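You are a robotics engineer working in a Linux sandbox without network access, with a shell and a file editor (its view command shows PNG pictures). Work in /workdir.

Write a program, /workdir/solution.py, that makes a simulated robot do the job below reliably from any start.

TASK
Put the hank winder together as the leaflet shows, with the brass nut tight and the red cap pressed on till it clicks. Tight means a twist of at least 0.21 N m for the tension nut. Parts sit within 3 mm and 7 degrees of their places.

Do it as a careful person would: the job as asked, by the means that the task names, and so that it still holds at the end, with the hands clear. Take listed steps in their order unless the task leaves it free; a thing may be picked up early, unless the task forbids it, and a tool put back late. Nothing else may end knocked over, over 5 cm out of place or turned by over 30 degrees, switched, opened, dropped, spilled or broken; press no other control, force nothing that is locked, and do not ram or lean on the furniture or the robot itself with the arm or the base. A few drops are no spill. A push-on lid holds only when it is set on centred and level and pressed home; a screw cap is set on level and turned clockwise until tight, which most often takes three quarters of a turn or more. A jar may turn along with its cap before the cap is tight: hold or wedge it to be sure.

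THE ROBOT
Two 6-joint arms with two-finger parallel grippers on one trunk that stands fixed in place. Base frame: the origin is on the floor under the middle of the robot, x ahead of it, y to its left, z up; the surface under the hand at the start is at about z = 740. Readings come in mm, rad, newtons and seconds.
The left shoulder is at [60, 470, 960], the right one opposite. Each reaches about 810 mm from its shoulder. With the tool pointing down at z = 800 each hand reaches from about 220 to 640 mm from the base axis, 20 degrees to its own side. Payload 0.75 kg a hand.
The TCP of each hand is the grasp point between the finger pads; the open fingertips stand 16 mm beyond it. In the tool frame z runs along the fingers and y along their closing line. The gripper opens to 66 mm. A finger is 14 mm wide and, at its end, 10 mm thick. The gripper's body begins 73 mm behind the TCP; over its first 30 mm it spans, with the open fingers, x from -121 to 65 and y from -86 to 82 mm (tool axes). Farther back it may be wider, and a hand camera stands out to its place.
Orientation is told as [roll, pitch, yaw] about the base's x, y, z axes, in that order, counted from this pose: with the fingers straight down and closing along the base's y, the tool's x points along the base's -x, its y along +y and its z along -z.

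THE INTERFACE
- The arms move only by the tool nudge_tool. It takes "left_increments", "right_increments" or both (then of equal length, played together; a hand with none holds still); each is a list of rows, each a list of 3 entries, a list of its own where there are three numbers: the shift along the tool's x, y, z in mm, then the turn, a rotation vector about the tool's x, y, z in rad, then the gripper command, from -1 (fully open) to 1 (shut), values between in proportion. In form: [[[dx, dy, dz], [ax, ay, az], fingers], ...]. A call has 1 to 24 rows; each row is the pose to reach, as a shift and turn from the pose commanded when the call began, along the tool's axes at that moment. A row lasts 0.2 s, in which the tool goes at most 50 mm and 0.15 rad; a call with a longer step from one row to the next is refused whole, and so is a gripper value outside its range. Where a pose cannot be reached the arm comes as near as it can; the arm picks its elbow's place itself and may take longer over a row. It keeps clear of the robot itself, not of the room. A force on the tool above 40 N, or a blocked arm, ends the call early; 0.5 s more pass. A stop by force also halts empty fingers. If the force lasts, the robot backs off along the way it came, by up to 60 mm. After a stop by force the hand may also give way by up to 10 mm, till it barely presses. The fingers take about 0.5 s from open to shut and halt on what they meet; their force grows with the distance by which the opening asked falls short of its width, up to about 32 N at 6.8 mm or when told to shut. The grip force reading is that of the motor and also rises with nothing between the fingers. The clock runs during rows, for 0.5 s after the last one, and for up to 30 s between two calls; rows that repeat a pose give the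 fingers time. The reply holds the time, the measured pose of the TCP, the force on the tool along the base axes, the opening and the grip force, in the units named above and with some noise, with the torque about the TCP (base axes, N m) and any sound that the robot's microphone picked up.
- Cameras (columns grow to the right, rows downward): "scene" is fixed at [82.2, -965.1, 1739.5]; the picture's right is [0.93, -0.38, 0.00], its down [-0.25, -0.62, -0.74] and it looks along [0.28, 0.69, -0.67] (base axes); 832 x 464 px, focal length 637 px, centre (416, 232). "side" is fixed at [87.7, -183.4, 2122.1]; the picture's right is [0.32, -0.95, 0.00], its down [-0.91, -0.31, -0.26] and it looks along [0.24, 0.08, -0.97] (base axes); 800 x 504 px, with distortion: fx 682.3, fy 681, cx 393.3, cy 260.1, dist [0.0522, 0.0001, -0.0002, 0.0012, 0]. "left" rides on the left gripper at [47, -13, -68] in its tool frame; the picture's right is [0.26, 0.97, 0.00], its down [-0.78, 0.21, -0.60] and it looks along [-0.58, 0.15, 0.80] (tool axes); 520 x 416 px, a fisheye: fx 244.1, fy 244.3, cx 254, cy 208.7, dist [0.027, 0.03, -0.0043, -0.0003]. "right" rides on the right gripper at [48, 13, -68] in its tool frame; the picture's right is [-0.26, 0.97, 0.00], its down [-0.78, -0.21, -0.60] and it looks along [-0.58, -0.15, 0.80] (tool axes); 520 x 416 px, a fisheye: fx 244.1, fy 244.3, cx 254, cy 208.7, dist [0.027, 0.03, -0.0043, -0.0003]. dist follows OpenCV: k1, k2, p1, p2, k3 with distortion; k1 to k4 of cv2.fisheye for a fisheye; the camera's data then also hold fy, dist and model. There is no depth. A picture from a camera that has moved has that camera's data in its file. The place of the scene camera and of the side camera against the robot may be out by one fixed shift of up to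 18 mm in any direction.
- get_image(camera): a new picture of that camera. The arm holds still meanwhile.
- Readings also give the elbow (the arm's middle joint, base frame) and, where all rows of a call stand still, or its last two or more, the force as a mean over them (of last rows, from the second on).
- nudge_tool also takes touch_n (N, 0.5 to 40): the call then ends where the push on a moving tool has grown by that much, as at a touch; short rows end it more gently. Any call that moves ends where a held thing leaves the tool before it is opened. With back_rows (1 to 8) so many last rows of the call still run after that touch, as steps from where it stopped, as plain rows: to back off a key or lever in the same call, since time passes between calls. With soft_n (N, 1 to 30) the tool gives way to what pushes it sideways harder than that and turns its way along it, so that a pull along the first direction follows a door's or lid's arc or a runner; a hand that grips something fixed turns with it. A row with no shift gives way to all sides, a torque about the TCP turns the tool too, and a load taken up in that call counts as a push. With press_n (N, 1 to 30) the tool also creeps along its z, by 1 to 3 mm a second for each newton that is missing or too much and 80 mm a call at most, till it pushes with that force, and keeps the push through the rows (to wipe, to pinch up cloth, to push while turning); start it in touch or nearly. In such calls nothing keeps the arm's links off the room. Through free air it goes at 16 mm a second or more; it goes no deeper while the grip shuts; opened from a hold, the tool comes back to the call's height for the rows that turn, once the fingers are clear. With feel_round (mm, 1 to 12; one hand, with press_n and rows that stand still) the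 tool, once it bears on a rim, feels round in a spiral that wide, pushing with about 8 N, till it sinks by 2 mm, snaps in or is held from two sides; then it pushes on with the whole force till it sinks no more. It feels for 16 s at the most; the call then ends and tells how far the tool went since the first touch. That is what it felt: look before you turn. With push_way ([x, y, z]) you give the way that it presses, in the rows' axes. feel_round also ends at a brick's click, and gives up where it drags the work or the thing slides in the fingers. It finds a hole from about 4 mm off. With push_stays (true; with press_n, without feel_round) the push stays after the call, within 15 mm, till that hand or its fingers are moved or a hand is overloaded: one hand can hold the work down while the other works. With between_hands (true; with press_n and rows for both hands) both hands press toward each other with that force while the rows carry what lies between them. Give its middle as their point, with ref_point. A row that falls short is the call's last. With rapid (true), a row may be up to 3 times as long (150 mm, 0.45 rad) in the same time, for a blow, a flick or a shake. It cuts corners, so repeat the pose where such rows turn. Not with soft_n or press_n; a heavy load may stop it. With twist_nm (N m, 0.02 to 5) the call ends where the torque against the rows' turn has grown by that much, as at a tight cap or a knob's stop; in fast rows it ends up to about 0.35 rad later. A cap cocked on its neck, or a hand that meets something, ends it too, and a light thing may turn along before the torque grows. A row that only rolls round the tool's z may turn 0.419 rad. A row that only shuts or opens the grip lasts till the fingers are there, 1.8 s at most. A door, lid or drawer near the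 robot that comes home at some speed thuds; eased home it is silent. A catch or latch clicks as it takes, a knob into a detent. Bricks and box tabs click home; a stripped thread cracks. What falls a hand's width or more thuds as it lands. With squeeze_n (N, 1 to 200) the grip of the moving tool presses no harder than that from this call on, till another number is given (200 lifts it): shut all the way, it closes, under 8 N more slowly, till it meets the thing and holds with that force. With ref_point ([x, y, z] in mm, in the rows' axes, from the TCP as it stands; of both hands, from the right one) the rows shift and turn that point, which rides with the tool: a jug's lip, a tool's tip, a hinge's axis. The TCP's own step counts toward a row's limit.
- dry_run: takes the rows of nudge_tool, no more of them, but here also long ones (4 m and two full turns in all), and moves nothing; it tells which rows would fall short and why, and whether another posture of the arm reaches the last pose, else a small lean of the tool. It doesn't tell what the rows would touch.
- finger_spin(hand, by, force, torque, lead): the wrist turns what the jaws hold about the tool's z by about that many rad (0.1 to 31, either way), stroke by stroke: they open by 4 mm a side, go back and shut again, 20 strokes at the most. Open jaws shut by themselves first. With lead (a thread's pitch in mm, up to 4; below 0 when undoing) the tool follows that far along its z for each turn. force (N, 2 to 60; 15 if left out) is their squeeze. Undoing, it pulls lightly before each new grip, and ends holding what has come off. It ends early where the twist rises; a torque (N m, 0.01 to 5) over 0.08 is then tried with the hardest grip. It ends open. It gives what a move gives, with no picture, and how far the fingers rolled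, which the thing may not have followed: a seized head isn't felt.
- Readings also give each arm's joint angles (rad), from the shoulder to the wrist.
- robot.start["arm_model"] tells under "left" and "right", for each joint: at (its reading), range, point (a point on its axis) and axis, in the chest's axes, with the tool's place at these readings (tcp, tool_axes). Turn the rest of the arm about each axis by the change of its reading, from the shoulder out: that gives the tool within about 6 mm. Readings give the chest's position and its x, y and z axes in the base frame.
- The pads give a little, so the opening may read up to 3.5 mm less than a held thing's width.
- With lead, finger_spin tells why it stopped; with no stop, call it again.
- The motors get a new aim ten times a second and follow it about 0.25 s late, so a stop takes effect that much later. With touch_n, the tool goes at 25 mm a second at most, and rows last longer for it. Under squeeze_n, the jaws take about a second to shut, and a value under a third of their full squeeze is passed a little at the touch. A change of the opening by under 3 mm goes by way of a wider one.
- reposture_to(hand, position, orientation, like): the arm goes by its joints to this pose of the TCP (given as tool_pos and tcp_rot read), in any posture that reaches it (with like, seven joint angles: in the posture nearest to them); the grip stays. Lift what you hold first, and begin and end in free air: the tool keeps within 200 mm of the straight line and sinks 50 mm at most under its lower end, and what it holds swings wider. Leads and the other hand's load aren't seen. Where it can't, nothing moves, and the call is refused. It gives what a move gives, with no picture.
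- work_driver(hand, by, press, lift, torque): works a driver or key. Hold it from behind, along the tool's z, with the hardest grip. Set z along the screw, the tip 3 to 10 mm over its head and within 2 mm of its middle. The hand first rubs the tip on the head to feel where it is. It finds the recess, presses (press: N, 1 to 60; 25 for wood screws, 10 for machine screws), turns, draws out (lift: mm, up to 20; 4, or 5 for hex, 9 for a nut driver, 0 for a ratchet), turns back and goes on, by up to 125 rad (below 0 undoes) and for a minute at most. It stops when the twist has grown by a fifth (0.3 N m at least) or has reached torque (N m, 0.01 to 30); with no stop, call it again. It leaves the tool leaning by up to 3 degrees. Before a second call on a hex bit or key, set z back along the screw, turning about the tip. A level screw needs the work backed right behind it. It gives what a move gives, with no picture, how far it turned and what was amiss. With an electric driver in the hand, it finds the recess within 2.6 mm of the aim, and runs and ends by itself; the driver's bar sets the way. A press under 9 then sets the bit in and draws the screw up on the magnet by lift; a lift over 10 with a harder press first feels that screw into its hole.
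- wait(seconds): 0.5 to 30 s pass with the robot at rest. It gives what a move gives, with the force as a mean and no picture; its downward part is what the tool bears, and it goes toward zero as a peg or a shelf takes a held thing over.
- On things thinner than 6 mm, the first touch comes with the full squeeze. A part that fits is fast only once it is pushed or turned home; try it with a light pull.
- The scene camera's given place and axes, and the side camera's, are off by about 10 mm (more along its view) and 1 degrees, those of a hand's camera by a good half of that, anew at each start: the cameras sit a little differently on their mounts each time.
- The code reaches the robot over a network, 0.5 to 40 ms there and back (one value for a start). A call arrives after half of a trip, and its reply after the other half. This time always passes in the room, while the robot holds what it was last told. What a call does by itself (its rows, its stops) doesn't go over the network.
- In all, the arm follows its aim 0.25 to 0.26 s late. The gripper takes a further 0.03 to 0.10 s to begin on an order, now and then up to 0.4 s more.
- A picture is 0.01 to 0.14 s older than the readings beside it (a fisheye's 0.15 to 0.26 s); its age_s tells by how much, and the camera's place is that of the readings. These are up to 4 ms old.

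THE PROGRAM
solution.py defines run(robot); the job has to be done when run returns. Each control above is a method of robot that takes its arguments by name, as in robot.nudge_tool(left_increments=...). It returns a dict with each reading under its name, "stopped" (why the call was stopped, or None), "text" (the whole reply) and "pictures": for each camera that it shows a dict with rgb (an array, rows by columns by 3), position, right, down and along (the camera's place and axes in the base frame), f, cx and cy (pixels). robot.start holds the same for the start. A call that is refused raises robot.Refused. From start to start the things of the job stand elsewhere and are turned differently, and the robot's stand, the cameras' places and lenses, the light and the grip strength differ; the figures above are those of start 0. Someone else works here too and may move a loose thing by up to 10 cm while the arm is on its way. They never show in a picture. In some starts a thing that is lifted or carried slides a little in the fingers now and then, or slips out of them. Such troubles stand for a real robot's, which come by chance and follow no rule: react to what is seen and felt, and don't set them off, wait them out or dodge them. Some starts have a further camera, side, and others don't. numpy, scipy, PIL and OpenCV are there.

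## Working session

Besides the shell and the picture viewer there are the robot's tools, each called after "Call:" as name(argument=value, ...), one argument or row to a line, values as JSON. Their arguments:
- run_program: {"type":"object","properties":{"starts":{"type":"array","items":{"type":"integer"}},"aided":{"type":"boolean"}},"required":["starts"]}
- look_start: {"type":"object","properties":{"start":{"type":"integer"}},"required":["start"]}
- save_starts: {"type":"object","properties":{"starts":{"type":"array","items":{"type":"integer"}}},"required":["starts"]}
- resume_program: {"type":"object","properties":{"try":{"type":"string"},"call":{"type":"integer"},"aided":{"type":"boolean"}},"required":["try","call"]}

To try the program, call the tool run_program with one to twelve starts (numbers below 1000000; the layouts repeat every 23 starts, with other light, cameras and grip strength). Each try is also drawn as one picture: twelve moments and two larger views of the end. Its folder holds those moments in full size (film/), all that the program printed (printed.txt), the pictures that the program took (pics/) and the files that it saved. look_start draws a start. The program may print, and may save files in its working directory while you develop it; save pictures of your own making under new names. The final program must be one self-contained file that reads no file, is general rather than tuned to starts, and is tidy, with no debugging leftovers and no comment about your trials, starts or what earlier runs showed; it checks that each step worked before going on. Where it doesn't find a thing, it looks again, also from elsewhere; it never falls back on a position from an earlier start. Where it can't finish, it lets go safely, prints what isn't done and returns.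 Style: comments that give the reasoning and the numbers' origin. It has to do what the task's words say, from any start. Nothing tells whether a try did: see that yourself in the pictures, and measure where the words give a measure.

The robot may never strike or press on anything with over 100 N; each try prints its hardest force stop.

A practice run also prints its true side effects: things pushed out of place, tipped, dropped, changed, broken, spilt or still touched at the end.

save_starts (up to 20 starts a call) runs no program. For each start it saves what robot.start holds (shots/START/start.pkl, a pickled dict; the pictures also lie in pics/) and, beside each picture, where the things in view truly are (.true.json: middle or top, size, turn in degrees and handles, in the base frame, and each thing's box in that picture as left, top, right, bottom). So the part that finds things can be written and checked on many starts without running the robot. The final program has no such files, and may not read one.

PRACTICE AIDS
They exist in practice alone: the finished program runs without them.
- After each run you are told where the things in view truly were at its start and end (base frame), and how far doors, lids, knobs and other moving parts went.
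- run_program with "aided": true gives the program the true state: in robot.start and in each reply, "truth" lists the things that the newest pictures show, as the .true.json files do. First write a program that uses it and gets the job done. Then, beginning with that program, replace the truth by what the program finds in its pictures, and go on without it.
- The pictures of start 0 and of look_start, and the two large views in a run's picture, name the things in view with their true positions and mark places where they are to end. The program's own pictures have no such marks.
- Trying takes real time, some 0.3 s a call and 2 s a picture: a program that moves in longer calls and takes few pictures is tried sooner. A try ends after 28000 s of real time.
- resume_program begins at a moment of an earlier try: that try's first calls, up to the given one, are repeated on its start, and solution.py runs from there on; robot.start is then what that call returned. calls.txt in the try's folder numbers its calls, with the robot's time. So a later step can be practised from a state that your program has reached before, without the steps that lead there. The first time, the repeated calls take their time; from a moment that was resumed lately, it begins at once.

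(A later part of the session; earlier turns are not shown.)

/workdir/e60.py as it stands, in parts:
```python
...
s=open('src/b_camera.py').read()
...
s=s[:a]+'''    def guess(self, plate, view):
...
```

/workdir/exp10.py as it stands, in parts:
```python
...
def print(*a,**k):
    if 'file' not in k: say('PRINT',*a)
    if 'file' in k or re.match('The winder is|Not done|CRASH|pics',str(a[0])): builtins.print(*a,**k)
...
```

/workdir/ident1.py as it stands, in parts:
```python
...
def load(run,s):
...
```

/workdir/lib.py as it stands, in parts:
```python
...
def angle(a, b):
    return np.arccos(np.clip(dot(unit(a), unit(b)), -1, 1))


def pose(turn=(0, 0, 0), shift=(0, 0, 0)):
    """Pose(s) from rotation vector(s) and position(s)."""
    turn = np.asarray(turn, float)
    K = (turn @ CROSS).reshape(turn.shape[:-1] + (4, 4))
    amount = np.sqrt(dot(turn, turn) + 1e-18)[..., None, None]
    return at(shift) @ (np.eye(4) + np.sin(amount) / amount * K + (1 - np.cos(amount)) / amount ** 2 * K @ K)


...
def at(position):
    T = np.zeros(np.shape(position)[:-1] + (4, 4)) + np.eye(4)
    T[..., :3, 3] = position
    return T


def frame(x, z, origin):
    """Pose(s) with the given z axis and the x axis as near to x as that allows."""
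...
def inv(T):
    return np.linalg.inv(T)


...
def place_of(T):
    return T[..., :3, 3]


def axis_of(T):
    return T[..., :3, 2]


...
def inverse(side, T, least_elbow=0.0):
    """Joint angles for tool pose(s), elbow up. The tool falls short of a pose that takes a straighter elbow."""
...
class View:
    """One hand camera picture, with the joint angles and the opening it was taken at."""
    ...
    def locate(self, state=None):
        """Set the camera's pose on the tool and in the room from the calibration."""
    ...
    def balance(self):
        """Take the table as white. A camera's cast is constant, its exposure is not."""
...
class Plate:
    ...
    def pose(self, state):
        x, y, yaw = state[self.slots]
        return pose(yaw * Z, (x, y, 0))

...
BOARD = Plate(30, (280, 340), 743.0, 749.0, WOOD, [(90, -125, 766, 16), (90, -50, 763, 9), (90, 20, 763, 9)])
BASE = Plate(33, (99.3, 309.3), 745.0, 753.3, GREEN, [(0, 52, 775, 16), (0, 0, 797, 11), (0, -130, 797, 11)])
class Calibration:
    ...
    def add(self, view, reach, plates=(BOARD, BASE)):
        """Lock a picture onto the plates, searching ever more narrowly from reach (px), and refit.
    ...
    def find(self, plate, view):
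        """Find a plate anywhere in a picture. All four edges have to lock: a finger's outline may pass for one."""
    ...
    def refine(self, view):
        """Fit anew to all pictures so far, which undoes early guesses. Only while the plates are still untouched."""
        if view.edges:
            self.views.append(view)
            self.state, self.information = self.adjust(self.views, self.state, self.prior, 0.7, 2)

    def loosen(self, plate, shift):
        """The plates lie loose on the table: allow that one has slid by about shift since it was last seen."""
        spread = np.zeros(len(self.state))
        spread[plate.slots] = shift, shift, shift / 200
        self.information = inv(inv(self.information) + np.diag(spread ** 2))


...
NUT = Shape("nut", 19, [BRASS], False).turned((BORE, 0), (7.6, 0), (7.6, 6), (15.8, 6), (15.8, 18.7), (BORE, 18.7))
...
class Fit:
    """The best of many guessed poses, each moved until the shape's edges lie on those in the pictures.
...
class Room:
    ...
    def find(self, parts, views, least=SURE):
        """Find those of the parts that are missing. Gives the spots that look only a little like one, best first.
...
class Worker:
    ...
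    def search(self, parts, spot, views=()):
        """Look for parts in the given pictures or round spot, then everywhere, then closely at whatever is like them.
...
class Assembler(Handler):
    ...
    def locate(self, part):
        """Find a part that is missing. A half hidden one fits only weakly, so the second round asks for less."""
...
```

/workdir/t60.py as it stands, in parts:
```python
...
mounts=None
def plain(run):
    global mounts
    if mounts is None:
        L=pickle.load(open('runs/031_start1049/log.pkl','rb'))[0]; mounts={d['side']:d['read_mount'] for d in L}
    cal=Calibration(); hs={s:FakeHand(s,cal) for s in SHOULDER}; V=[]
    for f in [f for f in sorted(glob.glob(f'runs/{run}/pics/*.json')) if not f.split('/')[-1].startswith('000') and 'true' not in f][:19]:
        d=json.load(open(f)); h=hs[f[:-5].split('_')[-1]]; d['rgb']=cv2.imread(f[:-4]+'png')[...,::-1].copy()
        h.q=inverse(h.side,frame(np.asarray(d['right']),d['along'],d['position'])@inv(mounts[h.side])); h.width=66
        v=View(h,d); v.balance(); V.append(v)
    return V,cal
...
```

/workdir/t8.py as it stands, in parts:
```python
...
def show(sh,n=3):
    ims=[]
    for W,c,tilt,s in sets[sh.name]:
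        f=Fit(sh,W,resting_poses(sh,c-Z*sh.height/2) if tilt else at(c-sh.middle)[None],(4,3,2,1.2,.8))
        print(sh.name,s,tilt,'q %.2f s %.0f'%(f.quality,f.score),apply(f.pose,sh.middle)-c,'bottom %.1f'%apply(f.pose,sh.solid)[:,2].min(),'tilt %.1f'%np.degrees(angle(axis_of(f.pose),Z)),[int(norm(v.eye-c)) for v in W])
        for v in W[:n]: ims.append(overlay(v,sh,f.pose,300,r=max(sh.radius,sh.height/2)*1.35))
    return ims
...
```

View /workdir/v/m.png

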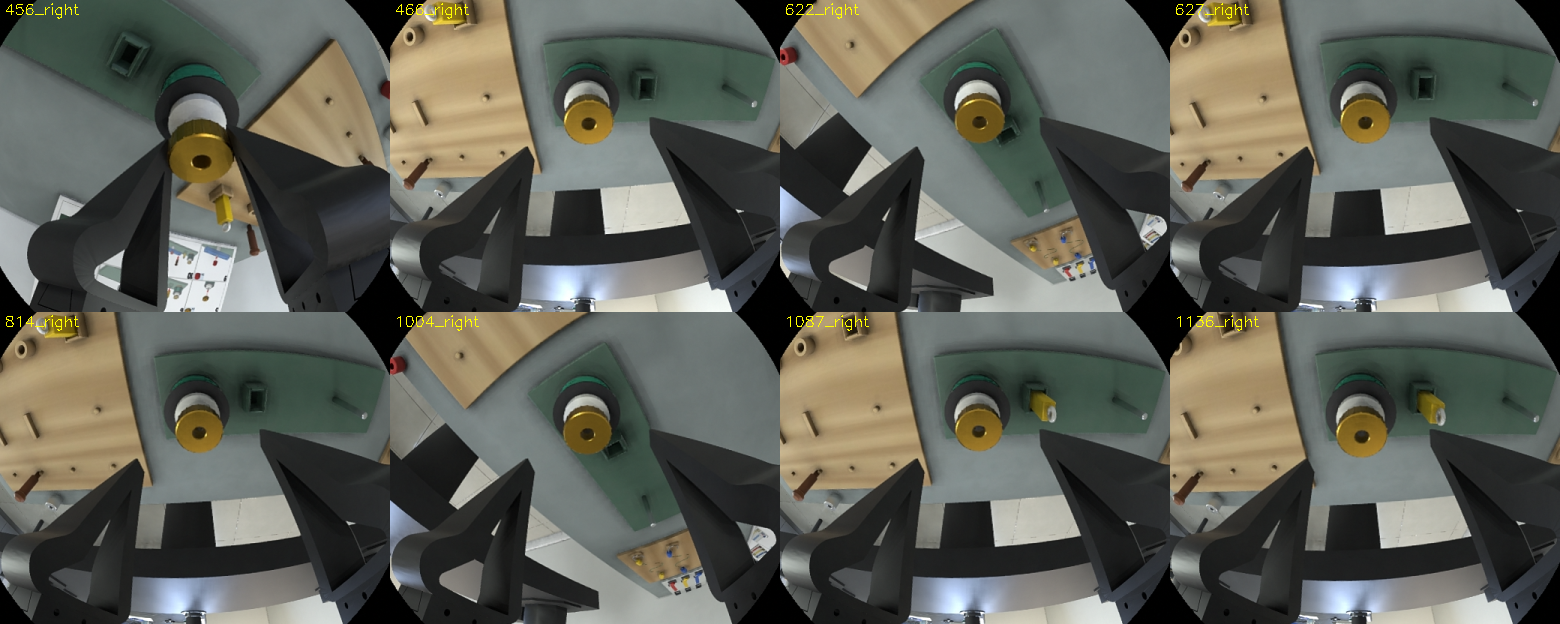

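```bash
cd /workdir && cat > t75.py <<'E'
from t60 import *
import t60
run='044_start6017'
V,cal=plain(run); k=next(i for i,v in enumerate(V) if v.hand.side=='left')
cal.find(BASE,V[0]); V[k].locate(); cal.find(BOARD,V[k])
for v in [V[0],V[k]]+V[k+1:]: v.locate(); cal.add(v,45); cal.refine(v)
h=V[0].hand; ims=[]
for n in (461,466,622,627,809,814,1004,1087,1136):
    f=f'runs/{run}/pics/{n}_right.json'; d=json.load(open(f)); d['rgb']=cv2.imread(f[:-4]+'png')[...,::-1].copy()
    h.q=inverse(h.side,frame(np.asarray(d['right']),d['along'],d['position'])@inv(t60.mounts[h.side])); v=View(h,d); v.balance(); cal.loosen(BASE,2); cal.add(v,16)
    B=BASE.pose(cal.state); seat=B@at((0,115,822))
    fit=Fit(NUT,[v],np.array([at(z*Z)@seat for z in(0,3.5,7)]),(4,3,2,1.2),(.3,.3,4,.02,.02,.2))
    print(n,place_of(inv(seat)@fit.pose),'tilt %.1f'%np.degrees(angle(axis_of(fit.pose),Z)),'q %.2f'%fit.quality,cal.state[33:]*(1,1,57.3))
E
python t75.py; for r in 042_start5028; do grep screw runs/$r/say.txt | cut -c1-300; done; python - <<'E'
import glob,re,numpy as np
R=[]
for f in sorted(glob.glob('/workdir/runs/0[234]*/say.txt')):
    if f.split('/')[3][:3]<'027': continue
    S=[l for l in open(f) if ' screw ' in l]
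    if S: 
        first=S[0].split("'T'")[0]
        R.append((len(S),len(re.findall(r'-?\d+',first.split('[')[1]))//2,sum(l.count("'T'") for l in S),f.split('/')[3]))
print(len(R),np.bincount([r[0] for r in R]),np.bincount([r[1] for r in R]),np.bincount([r[2] for r in R]))
print([r for r in R if r[0]>1 or r[1]>11 or r[2]>3])
E
```

```text
461 [ 0.22 -0.11  7.69] tilt 0.2 q 0.83 [ 460.19 -163.44    0.41]
466 [ 0.02 -0.28  7.57] tilt 0.4 q 0.79 [ 460.09 -163.54    0.33]
622 [ 0.29 -0.18  5.04] tilt 0.5 q 0.81 [ 460.14 -163.15    0.32]
627 [-0.   -0.23  4.34] tilt 0.5 q 0.82 [ 460.41 -163.31    0.33]
809 [ 0.28 -0.16  3.86] tilt 0.8 q 0.79 [ 460.17 -162.88    0.32]
814 [ 0.07 -0.32  3.51] tilt 0.5 q 0.81 [ 460.22 -163.14    0.3 ]
1004 [ 0.24 -0.13  1.3 ] tilt 0.7 q 0.78 [ 459.69 -162.88    0.52]
1087 [ 0.05 -0.31  0.64] tilt 0.4 q 0.83 [ 459.92 -163.02    0.55]
1136 [ 0.08 -0.32 -0.27] tilt 0.6 q 0.79 [ 459.44 -162.98    0.56]
420 725 screw True [3, 3, 7, 7, 6, 6, 10, 10, 4, 4, 2, 2, 12, 12, 9, 9, 'T', 5, 5, 9, 9, 6, 9, 13, 7, 4, 6, '=0.08 w 30.5 30.5', 6, 6, 22, 'T', 28, 31, 42, 45, 50, '=0.39 w 30.2 30.2']
60 [ 0 56  4] [ 1  0  1  0  0  0  0 25 19  5  3  0  0  0  0  1  0  1  0  0  4] [ 0 48 11  0  0  1]
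[(2, 20, 1, '027_start140'), (1, 17, 1, '031_start1021'), (1, 8, 5, '031_start1031'), (2, 20, 1, '031_start129'), (1, 15, 1, '032_start2020'), (2, 20, 1, '034_start3004'), (2, 20, 1, '042_start6006')]
```

```bash
cd /workdir && python - <<'E'
import re,glob
for r in '042_start6006 034_start3004 031_start129 027_start140 031_start1021 032_start2020 042_start5028 042_start6001 042_start6002 042_start6003 042_start6004 042_start6005'.split():
    L=open(f'runs/{r}/trace.txt').read().split('\n'); o=[]
    for i,l in enumerate(L):
        if "'twist_nm'" in l:
            w=lambda s:float(re.search(r' w (\S+)',s)[1]); t=lambda s:float(s.split()[1]); p=lambda s:[float(x) for x in re.findall(r'\[(.*?)\]',s)[0].split()]
            o.append(f"{w(L[i-1])}/{w(l)}({t(L[i-1])-t(L[i-2]):.1f}){'s' if 'stopped' in l else ''}")
            z=p(l)[2]
    print(r,len(o),' '.join(o[:27]))
E
grep screw runs/042_start6006/say.txt | cut -c1-330; n=$(grep -m1 -n twist_nm runs/042_start6006/trace.txt | cut -d: -f1); sed -n "$((n-4)),$((n+22))p" runs/042_start6006/trace.txt | cut -c1-170
```

```text
042_start6006 24 31.0/30.9(2.2) 30.5/30.4(2.3) 31.8/30.5(1.1) 31.1/30.2(2.3) 34.0/34.0(1.9) 34.3/34.3(2.4) 34.5/34.5(2.1) 35.1/35.1(1.9) 35.3/35.3(2.0) 34.4/34.4(2.0) 35.0/34.4(1.9) 35.5/35.5(2.0) 35.2/35.1(2.0) 34.3/34.3(2.0) 35.2/35.2(1.9) 35.2/34.8(2.0) 34.5/34.2(2.0) 35.0/35.0(1.9) 35.4/35.4(1.9) 35.0/34.4(1.9) 31.2/30.6(1.3) 31.0/30.5(2.3) 31.7/30.4(2.4) 31.5/30.4(2.3)s
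034_start3004 23 31.4/31.2(1.1) 30.6/30.5(2.3) 31.1/30.4(2.1) 31.0/30.4(2.1) 35.3/35.3(2.1) 35.4/35.6(1.1) 34.6/34.4(2.3) 31.6/31.2(2.1) 35.1/34.6(2.1) 35.1/35.1(1.8) 35.7/35.7(1.2) 35.1/35.0(1.1) 34.5/34.6(1.2) 35.1/34.8(1.9) 35.4/35.1(1.9) 34.9/34.5(1.1) 35.2/35.1(2.1) 35.5/35.5(1.9) 34.9/34.9(1.9) 34.9/34.3(1.9) 32.0/30.7(1.2) 34.8/34.8(1.9) 31.0/31.3(2.2)
031_start129 21 31.5/31.5(1.9) 31.2/31.1(2.2) 31.0/30.7(1.1) 31.3/30.5(1.3) 31.1/30.3(1.9) 32.1/30.4(1.9) 32.7/30.3(1.1) 35.3/34.5(1.7) 35.1/34.6(1.7) 35.3/34.8(2.1) 35.2/34.3(1.7) 35.0/34.4(1.7) 35.0/34.4(1.7) 35.0/34.4(1.1) 35.0/34.4(1.7) 35.4/35.5(1.7) 35.2/35.2(1.7) 34.5/34.5(1.7) 35.2/34.6(1.7) 35.8/35.4(1.9) 31.3/30.8(2.0)s
027_start140 24 31.1/31.3(2.2) 31.5/30.3(2.4) 31.5/30.3(2.2) 33.1/30.8(2.0) 31.5/30.6(2.1) 31.9/30.2(2.1) 34.9/34.9(2.2) 34.5/34.5(1.9) 35.4/35.0(1.9) 35.2/35.2(2.0) 34.5/34.5(1.9) 35.0/35.0(1.9) 35.3/35.3(1.9) 34.7/34.6(1.1) 35.1/35.0(1.1) 35.4/35.3(1.2) 34.9/34.7(2.0) 35.1/34.9(1.9) 35.7/35.0(1.7) 35.1/35.0(2.0) 31.1/31.1(2.3) 31.4/31.5(1.1) 31.6/31.6(1.1) 32.0/31.2(1.2)s
031_start1021 18 31.0/31.0(2.1) 34.5/34.5(1.9) 34.7/34.7(2.0) 35.2/35.0(1.8) 35.5/35.5(2.0) 34.9/34.8(2.3) 34.5/34.5(2.0) 34.7/34.4(1.9) 35.4/35.4(2.2) 35.3/35.3(2.0) 34.0/30.6(1.9) 31.2/30.4(1.1) 31.3/30.6(1.9) 34.7/34.5(1.9) 31.4/30.5(2.4) 31.4/30.5(1.3) 31.0/30.6(2.1) 31.2/31.2(2.2)s
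032_start2020 16 31.4/30.7(1.2) 31.2/30.3(2.1) 31.0/30.6(2.1) 31.4/30.5(2.2) 32.1/30.8(1.1) 30.9/30.4(2.2) 31.0/30.4(2.3) 30.9/30.7(2.2) 31.3/31.1(2.3) 31.9/31.1(1.2) 32.3/31.4(1.1) 31.7/31.4(1.2) 32.1/31.4(1.1) 31.2/31.5(2.3) 31.1/31.5(2.4) 31.2/29.9(2.3)s
042_start5028 11 31.2/31.2(2.4) 31.3/31.2(2.4) 35.2/34.9(2.1) 31.4/30.4(2.1) 31.3/30.1(2.1) 35.8/35.8(2.1) 32.1/30.6(2.1) 32.0/30.3(1.1) 34.2/30.7(1.9)s 31.4/30.3(2.1) 30.7/31.2(2.1)
042_start6001 8 31.1/30.3(1.1) 31.2/31.2(2.1) 31.3/31.6(1.1) 31.1/30.8(2.3) 31.6/30.7(2.2) 31.1/30.5(1.1) 31.7/30.3(1.1) 32.3/30.6(1.1)s
042_start6002 9 31.5/30.4(1.1) 31.2/30.6(1.4) 32.4/30.7(2.3) 31.8/30.5(2.1) 34.4/30.3(2.0) 32.4/30.3(2.1) 32.1/30.8(2.1) 31.9/31.6(2.4) 34.8/30.2(2.0)s
042_start6003 8 31.3/31.2(1.2) 30.3/30.6(2.3) 31.4/30.7(2.4) 31.4/30.4(2.3) 32.1/30.4(1.1) 31.0/30.6(2.3) 31.0/30.7(2.1) 31.1/30.4(2.2)
042_start6004 9 31.3/31.0(1.1) 30.7/30.4(2.1) 31.2/30.4(2.1) 32.3/30.7(1.4) 31.7/30.0(2.4) 31.5/30.3(1.3) 32.6/30.6(1.2) 32.1/31.2(1.1) 32.8/30.2(1.9)s
042_start6005 9 31.2/30.5(1.1) 31.2/30.4(2.7) 31.7/30.7(1.1) 31.7/30.7(1.1) 31.3/30.4(2.3) 31.2/30.2(2.1) 31.7/30.4(1.1) 31.2/31.7(2.1) 33.0/31.2(1.1)
505 908 screw False [1, 1, 8, 8, 10, 10, 12, 12, -4, -4, 0, 0, 2, 2, -2, -2, 0, 0, 5, 5, 9, 9, 6, 6, 4, 4, -5, -5, 1, 1, 3, 3, 6, 6, 7, 7, 4, 4, 4, 4]
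565 1005 screw True [8, 8, 6, 6, 1, 1, 'T', -1, 13, 16, 23, 36, 45, 46, 48, '=0.40 w 30.2 29.9']
373 646.8 r 2  [ 462.  -108.7  838.5] F [-8.1 -5.7  1.8] w 45.9 q [ 0.72  0.85  0.98  0.03  1.39 -2.69] 
374 647.8 r 2  [ 462.3 -108.9  838.4] F [-4.6 -3.3  3.5] w 45.9 q [ 0.72  0.85  0.98  0.03  1.38 -2.69] 
375 648.7 r 2  [ 463.2 -108.9  838.2] F [-12.4 -10.9   1.9] w 45.9 q [ 0.72  0.85  0.98  0.03  1.38 -2.69] 
376 650.9 r 3 {'squeeze_n': 9} [ 465.1 -108.9  836.6] F [11.2 10.1  6.6] w 31.0 q [ 0.72  0.85  0.98  0.03  1.37 -2.69] 
377 656.2 r 16 {'twist_nm': 0.15} [ 462.7 -109.1  835.6] F [-9.9 -7.   1. ] w 30.9 q [0.72 0.85 0.98 0.04 1.38 2.69] 
378 657.3 r 3  [ 463.6 -108.9  835.1] F [-5.3 -4.4  0.4] w 45.9 q [0.72 0.85 0.98 0.04 1.37 2.69] 
379 660.9 r 14  [ 463.2 -109.8  834.4] F [-6.3 -5.7  1.3] w 45.9 q [ 0.72  0.85  0.98  0.04  1.37 -2.7 ] 
380 661.8 r 2  [ 462.9 -108.   834.6] F [-0.6 -1.1  3. ] w 45.9 q [ 0.72  0.85  0.98  0.03  1.37 -2.69] 
381 664.1 r 3 {'squeeze_n': 9} [ 464.3 -108.9  834.6] F [-11.3 -12.9   0.5] w 30.5 q [ 0.72  0.85  0.98  0.03  1.37 -2.69] 
382 668.4 r 16 {'twist_nm': 0.15} [ 463.3 -108.8  834. ] F [-1.5 -1.7  3.8] w 30.4 q [0.72 0.85 0.98 0.03 1.37 2.7 ] 
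383 669.5 r 3  [ 463.5 -108.3  833.9] F [2.  2.4 2.3] w 46.4 q [0.72 0.85 0.98 0.03 1.37 2.71] 
384 672.9 r 14  [ 462.5 -108.   833.8] F [2.6 2.5 2. ] w 46.4 q [ 0.72  0.85  0.98  0.04  1.37 -2.69] 
385 674.0 r 3 {'squeeze_n': 9} [ 463.3 -108.8  833.7] F [-4.8 -5.9  1. ] w 31.8 q [ 0.72  0.85  0.98  0.04  1.37 -2.7 ] 
386 680.9 r 16 {'twist_nm': 0.15} [ 462.7 -109.4  834.3] F [-4.6 -5.   0.5] w 30.5 q [0.72 0.85 0.98 0.03 1.38 2.69] 
387 682.0 r 3  [ 462.4 -109.   834.2] F [-10.8 -10.   -0.5] w 46.5 q [0.72 0.85 0.98 0.04 1.38 2.69] 
388 685.4 r 14  [ 461.4 -108.2  833.8] F [7.3 7.  2.8] w 46.5 q [ 0.72  0.85  0.98  0.04  1.38 -2.69] 
389 686.3 r 2  [ 462.2 -107.7  833.4] F [-5.5 -4.6  1.8] w 46.5 q [ 0.72  0.85  0.98  0.04  1.37 -2.7 ] 
390 687.3 r 2  [ 463.4 -108.8  833.3] F [ 0.5 -0.1  2.6] w 46.5 q [ 0.72  0.85  0.98  0.03  1.37 -2.69] 
391 689.6 r 3 {'squeeze_n': 9} [ 464.2 -109.   833.2] F [10.3  8.8  4.5] w 31.1 q [ 0.72  0.85  0.98  0.03  1.37 -2.69] 
392 695.3 r 16 {'twist_nm': 0.15} [ 462.7 -109.7  834.2] F [1.  2.2 4.2] w 30.2 q [0.72 0.85 0.98 0.03 1.38 2.7 ] 
393 696.5 r 3  [ 463.2 -109.2  834. ] F [-7.  -5.7  0. ] w 46.6 q [0.72 0.85 0.98 0.03 1.37 2.71] 
394 699.8 r 14  [ 463.1 -109.9  832.8] F [4.1 3.4 2.3] w 46.6 q [ 0.72  0.85  0.99  0.03  1.37 -2.69] 
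395 700.8 r 2  [ 462.8 -108.1  833. ] F [3.3 2.8 2.9] w 46.6 q [ 0.72  0.85  0.99  0.04  1.36 -2.69] 
396 702.7 r 3 {'squeeze_n': 9} [ 463.  -108.5  831. ] F [8.8 5.7 2.4] w 34.0 q [ 0.72  0.85  0.99  0.04  1.35 -2.69] 
397 706.4 r 16 {'twist_nm': 0.15} [ 462.9 -108.5  831.5] F [-0.1 -1.8  1.9] w 34.0 q [0.72 0.85 0.99 0.03 1.36 2.7 ] 
398 707.6 r 3  [ 462.4 -108.1  831.4] F [2.  0.6 1.9] w 46.5 q [0.72 0.85 0.99 0.04 1.36 2.71] 
399 710.9 r 14  [ 462.2 -107.3  831.5] F [-5.3 -4.1 -0.1] w 46.5 q [ 0.72  0.85  0.99  0.04  1.36 -2.69] 
```

```bash
cd /workdir && ls && cmp solution.py bak/solution_044.py && echo same && grep -n "def screw_down" -A 110 src/h_task.py
```

```text
__pycache__
bak
build.py
calv.py
cmp.py
colstat.py
crop.py
dbg.py
dev.py
e.sh
e60.py
e61.py
e62.py
e63.py
e66.py
e67.py
e68.py
ed.py
exp1.py
exp10.py
exp2.py
exp3.py
exp4.py
exp5.py
exp6.py
exp7.py
exp8.py
exp9.py
exp_common.py
fr.py
ident1.py
ident2.py
ident3.py
ih.py
kin.py
lay.py
lib.py
lib_old.py
mc.py
mc2.py
mem.log
mem.sh
mont.py
off.py
pics
reg.py
reg2.py
reg3.py
resume.py
runs
s.sh
shots
solution.py
src
st.py
st2.py
start0
t.py
t10.py
t11.py
t12.py
t13.py
t14.py
t15.py
t16.py
t17.py
t18.py
t19.py
t2.py
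t20.py
t21.py
t22.py
t23.py
t24.py
t25.py
t26.py
t27.py
t28.py
t3.py
t30.py
t31.py
t32.py
t33.py
t34.py
t35.py
t36.py
t37.py
t38.py
t4.py
t40.py
t41.py
t42.py
t43.py
t44.py
t45.py
t46.py
t47.py
t48.py
t49.py
t5.py
t50.py
t51.py
t52.py
t53.py
t54.py
t55.py
t56.py
t57.py
t58.py
t6.py
t60.py
t61.py
t62.py
t63.py
t64.py
t65.py
t66.py
t67.py
t68.py
t69.py
t7.py
t70.py
t71.py
t72.py
t73.py
t74.py
t75.py
t8.py
t9.py
tab.py
tr.sh
v
vis.py
same
342:    def screw_down(self, nut):
343-        """Turn the nut clockwise stroke by stroke; it runs freely for some six turns of 1.25 mm."""
344-        hand, (_, _, width, _, _) = self.right, HOLDS[NUT][0]
345-        # At this height the fingertips stay 6 mm clear of the cone, and the nut's rim is on the broad part of the pads.
346-        tools = self.seat_of(nut).poses @ at((17.5 - (not self.nut_tight) * NUT_THREAD) * Z) @ POINTING_DOWN
347-        tool = tools[abs(hand.joints_for(tools)[:, 5] + STROKE - 0.2).argmin()]
348-        self.travel(hand, self.above(nut, tool, 24))
349-        self.look_at_base(hand, 0.7)
350-        centre = np.r_[place_of(self.seat_of(nut).pose)[:2], tool[2, 3]]
351-        hand.opening = width + 14
352-        free, stiff = [0.05], False  # the twists of free strokes; the wrist's own friction reads as about that much
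353-        for _ in range(20):
354-            # Once the nut stops, the pads roll along it and take the hand up to 10 mm aside; so it centres anew.
355-            hand.settle(frame(hand.tool[:3, 0], -Z, centre), 11 * Z, 1.5)
356-            hand.roll(-STROKE - hand.q[5], 0.4)
357-            hand.settle(frame(hand.tool[:3, 0], -Z, centre), 11 * Z, 0.7)
358-            hand.grip(0, squeeze_n=200 if stiff else 9)
359-            if abs(hand.width - width) > 4:
360-                break
361-            if stiff:
362-                twist = self.tighten(hand) - np.clip(np.median(free), 0, 0.1)
363-                self.nut_tight, stiff = twist > 1.3 * NUT_TWIST, twist > 0.3 * NUT_TWIST
364-            else:
365-                # Under this light grip the pads slip at about 0.15 N m, so the stop on twist may not come.
366-                stiff = not hand.roll(2 * STROKE, 0.35, twist_nm=0.15) or self.twist(hand) > 0.17
367-                free += [] if stiff else [self.twist(hand)]
368-            if self.nut_tight or hand.width < width - 10:
369-                break
370-            hand.grip(width + 14)
371-        hand.grip(min(hand.width, width) + 14)
372-        hand.go(self.above(nut, hand.tool, 24), 9)
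373-        hand.grip(OPEN)
374-        view = self.check_base(hand)
375-        if self.nut_tight and not self.seen_seated(nut, [view]):
376-            self.nut_tight = False
377-            raise Trouble("the nut has jammed before it is down on the cone")
378-
379-    def twist(self, hand):
380-        """The clockwise twist that the hand gives, with the wrist's own friction in it."""
381-        return hand.reading[hand.side + "_torque"][2]
382-
383-    def tighten(self, hand):
384-        """Go on in small steps with the full grip, until the twist is well over what is asked, or does not come, or
385-        the nut begins to leave the pads. Gives the twist; one reading is off by up to 0.1 N m, so five are averaged."""
386-        twists, width = [0.0] * 5, hand.width
387-        for step in range(30):
388-            hand.roll(0.02, 0.03)
389-            twists.append(self.twist(hand))
390-            twist = np.mean(twists[-5:])
391-            if twist > 1.8 * NUT_TWIST or step > 8 and twist < 0.5 * NUT_TWIST or hand.width < width - 1.5:
392-                break
393-        return twist
394-
395-    def seen_seated(self, part, views):
396-        """Whether the part is seen in its seat. Before it says no, it looks from two more sides."""
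397-        shape, views = part.shape, list(views)
398-        for more in (True, True, False):
399-            if shape is PEG:
400-                self.follow_arm(views)
401-            seat = self.seat_of(part).pose
402-            guesses = np.concatenate([at(height * Z) @ slid(shape, seat) for height in (0, 7, 14)])
403-            fit = Fit(shape, views, guesses, (4, 3, 2, 1.2), (2, 2, 3, 0.1, 0.1, 0.2))
404-            if fit.good and self.seated(part, fit.pose):
405-                return True
406-            if more:
407-                views += self.look_round(apply(seat, shape.middle), 90, 1, views)
408-        return False
409-
410-    def search_winder(self, part):
411-        """A part that is nowhere on the table may have come to rest on its spindle or beside it."""
412-        seat = self.seat_of(part)
413-        views = self.look_round(place_of(seat.pose) + seat.depth * Z, 120, 3)
414-        guesses = [at(np.outer(np.arange(0, seat.depth + 8, 7), Z)) @ seat.pose]
415-        guesses += [resting_poses(part.shape, place_of(seat.pose) + offset) for offset in 18 * spokes(5)]
416-        fit = Fit(part.shape, views, np.concatenate(guesses))
417-        if fit.good and fit.quality > 0.42:
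418-            part.pose, part.views = fit.pose, views
419-
420-    def locate(self, part):
421-        """Find a part that is missing. A half hidden one fits only weakly, so the second round asks for less."""
422-        for least in (SURE, 0):
423-            views = self.search([part], part.last_seen)
424-            if part.pose is None:
425-                self.search_winder(part)
426-            self.room.find([part], views, least)
427-        return part.pose is not None
428-
429-    def fit_on(self, hand):
430-        part = hand.load.part
431-        self.insert(hand)
432-        self.let_go(hand)
433-        view = self.check_base(hand)
434-        if not self.seen_seated(part, [view]):
435-            part.lose(part.middle)
436-            raise Trouble("it is not seen in its place")
437-        part.pose, part.fitted = self.seat_of(part).pose, True
438-        if part.shape is ARM:
439-            self.follow_arm([view])
440-
441-    def install(self, part):
442-        """Find the part, take it, if need be by way of a free spot, and put it on; after trouble, begin again."""
443-        for _ in range(12):
444-            try:
445-                if not self.locate(part):
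446-                    break
447-                if self.seated(part, part.pose):
448-                    part.pose, part.fitted = self.seat_of(part).pose, True
449-                    return
450-                moving, move = part, self.approach(part)
451-                if move is None and part.shape is ARM and self.drag(part):
452-                    continue
```

```bash
cd /workdir && cat src/d_hand.py
```

```text
# ------------------------------------------------------------------------------------------------ the hands

def friction_band(q):
    """Middle and half width of the range of (command - angle) in which each joint sticks.

    Measured by driving the joints to and fro. The shoulder's grows with the arm's weight, so with its reach.
    """
    lever = 306 * np.sin(q[1] + 0.196) + FOREARM * np.sin(q[1] + q[2])
    middle = np.array([0, 0.5 - 0.0022 * lever, -0.35, 0, -0.15, 0])
    half = np.array([0.14, 0.62 + 0.001 * lever, 0.45, 0.05, 0.18, 0.13])
    return middle * DEG, half * DEG


class Load:
    """A part in the fingers, and its pose in tool axes. It stands in for the grasp as that has turned out."""

    def __init__(self, part, grasp, tool):
        self.part, self.opening, self.width = part, grasp.opening, grasp.width
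        self.origin, self.pose = tool @ inv(grasp.tool), inv(grasp.tool)

    @property
    def tool(self):
        return inv(self.pose)


class Hand:
    """One arm. Its joints are springs with dry friction; the readings tell exactly where they have got to."""

    def __init__(self, robot, side, calibration, sounds):
        self.robot, self.side, self.calibration, self.sounds = robot, side, calibration, sounds
        self.slots = slice(0, 15) if side == "left" else slice(15, 30)
        self.casts = []
        self.note(robot.start)
        self.lead = friction_band(self.q)[0]  # how far each joint's command is believed to be ahead of its angle
        self.ways = np.zeros(6)  # which way each joint went when that was last known
        self.friction = np.ones(6)  # this arm's bands against the usual ones; learnt as it goes
        self.opening = OPEN
        self.load = None

    def note(self, reading):
        self.reading = reading
        self.q = inverse(self.side, read_pose(reading, self.side))
        self.width = reading[self.side + "_width"]
        self.listen(reading)

    def listen(self, reply):
        self.sounds += " ".join(re.findall(r"heard:(.*)", reply.get("text", ""))).replace(",", " ").split()

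    def tool_at(self, q):
        error = self.calibration.state[self.slots]
        return at(error[6:9]) @ forward(self.side, q + error[:6])

    def joints_for(self, T, least_elbow=STRAIGHTEST):
        error = self.calibration.state[self.slots]
        return inverse(self.side, at(-error[6:9]) @ T, least_elbow + error[2]) - error[:6]

    @property
    def tool(self):
        return self.tool_at(self.q)

    @property
    def holding(self):
        return self.load is not None and self.width > self.load.width - 6

    @property
    def slack(self):
        """A resting shoulder sticks till its command has gone on by up to 0.45 degrees: so many mm at the tool."""
        return 0.45 * DEG * max(norm((place_of(self.tool) - SHOULDER[self.side])[:2]), 400)

    @property
    def bearing(self):
        """Whether something pushes the tool up; on a free way down, the joints' friction reads as about 5 N."""
        return self.reading[self.side + "_ft_force"][2] > 5.5

    def band(self, q):
        middle, half = friction_band(q)
        return middle, half * self.friction

    def send(self, steps, **options):
        """One call, from poses relative to the last command. False if it was stopped."""
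        rows = [[place_of(step).tolist(), turn_of(step).tolist(), 1 - 2 * self.opening / OPEN] for step in steps]
        try:
            self.note(self.robot.nudge_tool(**{self.side + "_increments": rows}, **options))
        except self.robot.Refused as refusal:
            raise Trouble(f"a move was refused ({refusal})") from None
        if self.reading["stopped"]:  # the command is then the measured pose
            self.lead, self.ways = np.zeros((2, 6))
        return not self.reading["stopped"]

    def commands(self, path):
        """Commands for the rows of path, and the way that each joint goes last. Each leads by its friction."""
        middle, half = self.band(self.q)
        angles, ways, commands = self.q, 0, [self.q + self.lead]
        wanted = self.q + np.clip(self.lead, middle - half, middle + half)
        for q in path:
            middle, half = self.band(q)
            moves = abs(q - angles) > 0.025 * DEG
            ways = np.where(moves, np.sign(q - angles), ways)
            wanted = np.where(moves, q + middle + ways * half, wanted)
            angles = np.where(moves, q, angles)
            # Where a joint turns back its command leaps, and a row may take only 50 mm and 0.15 rad.
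            step = inv(forward(self.side, commands[-1])) @ forward(self.side, wanted)
            excess = max(1, norm(place_of(step)) / 45, norm(turn_of(step)) / 0.135)
            commands.append(commands[-1] + (wanted - commands[-1]) / excess)
        return np.array(commands), ways

    def learn(self, before, ways):
        """After a move through free air: a joint that has turned back shows how wide its band is."""
        middle, half = self.band(self.q)
        if norm(self.q - before) < 0.15:
            excess = ways * (self.lead - middle) / half - 1
            learnt = self.friction * (1 + (ways * self.ways < 0) * np.clip(0.25 * excess, -0.15, 0.15))
            self.friction = np.clip(learnt, 0.5, 1.8)
            middle, half = self.band(self.q)
        # A joint that has moved trails at the band's edge; one that has not is somewhere within the band.
        moved = (ways != 0) & (abs(self.q - before) > 0.06 * DEG)
        self.lead = np.where(moved, middle + ways * half, np.clip(self.lead, middle - half, middle + half))
        self.ways = np.where(moved, ways, self.ways)

    def play(self, path, pressing=False, **options):
        """Take the joints through the rows of path. False if something has stopped them.

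        pressing: the tool may be held up. It then pushes with 1 to 2 N for each mm that it falls short, and the
        next call takes that push off again.
        """
        path, stops = list(path), 0
        while path:
            before, rows, path = self.q, path[:24], path[24:]
            commands, ways = self.commands(rows)
            poses = forward(self.side, commands)
            arrived = self.send(inv(poses[0]) @ poses[1:], **options)
            if arrived:
                self.lead = commands[-1] - self.q
                if not pressing:
                    self.learn(before, ways)
            if self.load and not self.holding:
                raise Trouble("it is not between the fingers")
            if not arrived:
                stops += 1
                if self.q[2] > STRETCHED or stops > 2:
                    return False
                path = rows[norm(np.array(rows) - self.q).argmin():] + rows[-1:] + path
        return True

    def line(self, goal, pace, start=None, least_elbow=STRAIGHTEST):
        """Joint rows that take the wrist straight to a tool pose, gently at both ends; pace is in mm a row."""
        q = np.array([self.q if start is None else self.joints_for(start), self.joints_for(goal)])
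        ends = self.tool_at(q)
        wrists = place_of(ends) - WRIST_TO_TCP * axis_of(ends)
        length = max(norm(wrists[1] - wrists[0]) + WRIST_TO_TCP * angle(*axis_of(ends)),
                     280 * abs(q[1] - q[0])[3:].sum())  # so the wrist's joints turn by under 0.1 rad a row
        count = int(length / pace) + 3
        speeds = np.minimum(np.minimum(np.arange(count) + 1, count - np.arange(count)), 3)
        shares = (np.cumsum(speeds) / speeds.sum())[:, None]
        poses = self.tool_at(q[0] + shares * (q[1] - q[0]))
        poses[:, :3, 3] = wrists[0] + shares * (wrists[1] - wrists[0]) + WRIST_TO_TCP * axis_of(poses)
        return self.joints_for(poses, least_elbow)

    def go(self, goal, pace=8.0, **options):
        path = self.line(goal, pace)
        return self.play([*path, path[-1]], **options)

    def miss(self, goal, point):
        """How far a point that rides with the tool is from where it would be with the tool at goal."""
        return apply(self.tool, point) - apply(goal, point)

    def steer(self, goal, point, sink, **options):
        """A small move that puts point where goal has it; sideways only, unless it is to sink.

        Turning back, the shoulder and the elbow miss by some mm. So the elbow rests and the shoulder only ever sinks,
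        while the waist and the wrist, which have little friction, make up the rest with a lean of under a degree.
        """
        def error(q):
            T = self.tool_at(q)
            return np.r_[(apply(goal, point) - apply(T, point)) * (1, 1, sink), 25 * turn_of(goal @ inv(T))]

        q, joints = self.q, np.eye(6)[[0, 1, 3, 4, 5] if sink else [0, 3, 4, 5]]
        for _ in range(2):
            slopes = np.array([error(q) - error(q + 1e-3 * joint) for joint in joints]) / 1e-3
            q = q + np.linalg.solve(slopes @ slopes.T + 50 * np.eye(len(joints)), slopes @ error(q)) @ joints
        return self.play([q] * 2, **options)

    def settle(self, goal, point, tolerance):
        """In free air, from above: correct until point is within tolerance of its goal sideways, and not above it."""
        for _ in range(6):
            miss = self.miss(goal, point)
            if norm(miss[:2]) > 4 or miss[2] > 12:
                self.go(at(max(miss[2] - 12, min(miss[2], 4)) * Z) @ goal)
            elif miss[2] > 1.2 or norm(miss[:2]) > tolerance:
                self.steer(goal, point, miss[2] > 1.2)
            else:
                break

    def lower(self, goal, point, step, way=Z):
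        """Go down to goal step by step, or until the tool is held up. Gives the height that is left.

        In long steps the elbow joins in, which makes them less exact.
        """
        left, long = self.miss(goal, point)[2], step > 5
        for height in [*np.linspace(left, 0, max(int(np.ceil(left / step)), 0) + 1)[1:], -2]:
            if height < 0 and (long or left < 1.8 or self.bearing):
                break  # the step beyond the goal is only for a shoulder that still sticks
            aim = at(height / way[2] * way) @ goal
            arrived = self.go(aim, 5, pressing=True) if long else self.steer(aim, point, True, pressing=True)
            left = self.miss(goal, point)[2]
            if left > height + self.slack * (1 if self.bearing else 2) + 4 * long or not arrived:
                break
        return left

    def roll(self, turn, step, **options):
        """Turn the last joint alone, by step a row; all else keeps its command."""
        command = self.q + self.lead + turn * np.eye(6)[5]
        arrived = self.send(about(Z, np.linspace(0, turn, int(abs(turn) / step) + 2)[1:]), **options)
        if arrived:
            self.lead = command - self.q
        return arrived

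    def grip(self, opening, **options):
        self.opening = opening
        self.play([self.q] * 3, **options)

    def look(self):
        """A picture is up to 0.26 s old, so the arm first gets time to settle."""
        self.note(self.robot.wait(seconds=0.5))
        reply = self.robot.get_image(camera=self.side)
        self.listen(reply)
        view = View(self, reply["pictures"][self.side])
        view.balance()
        return view
```

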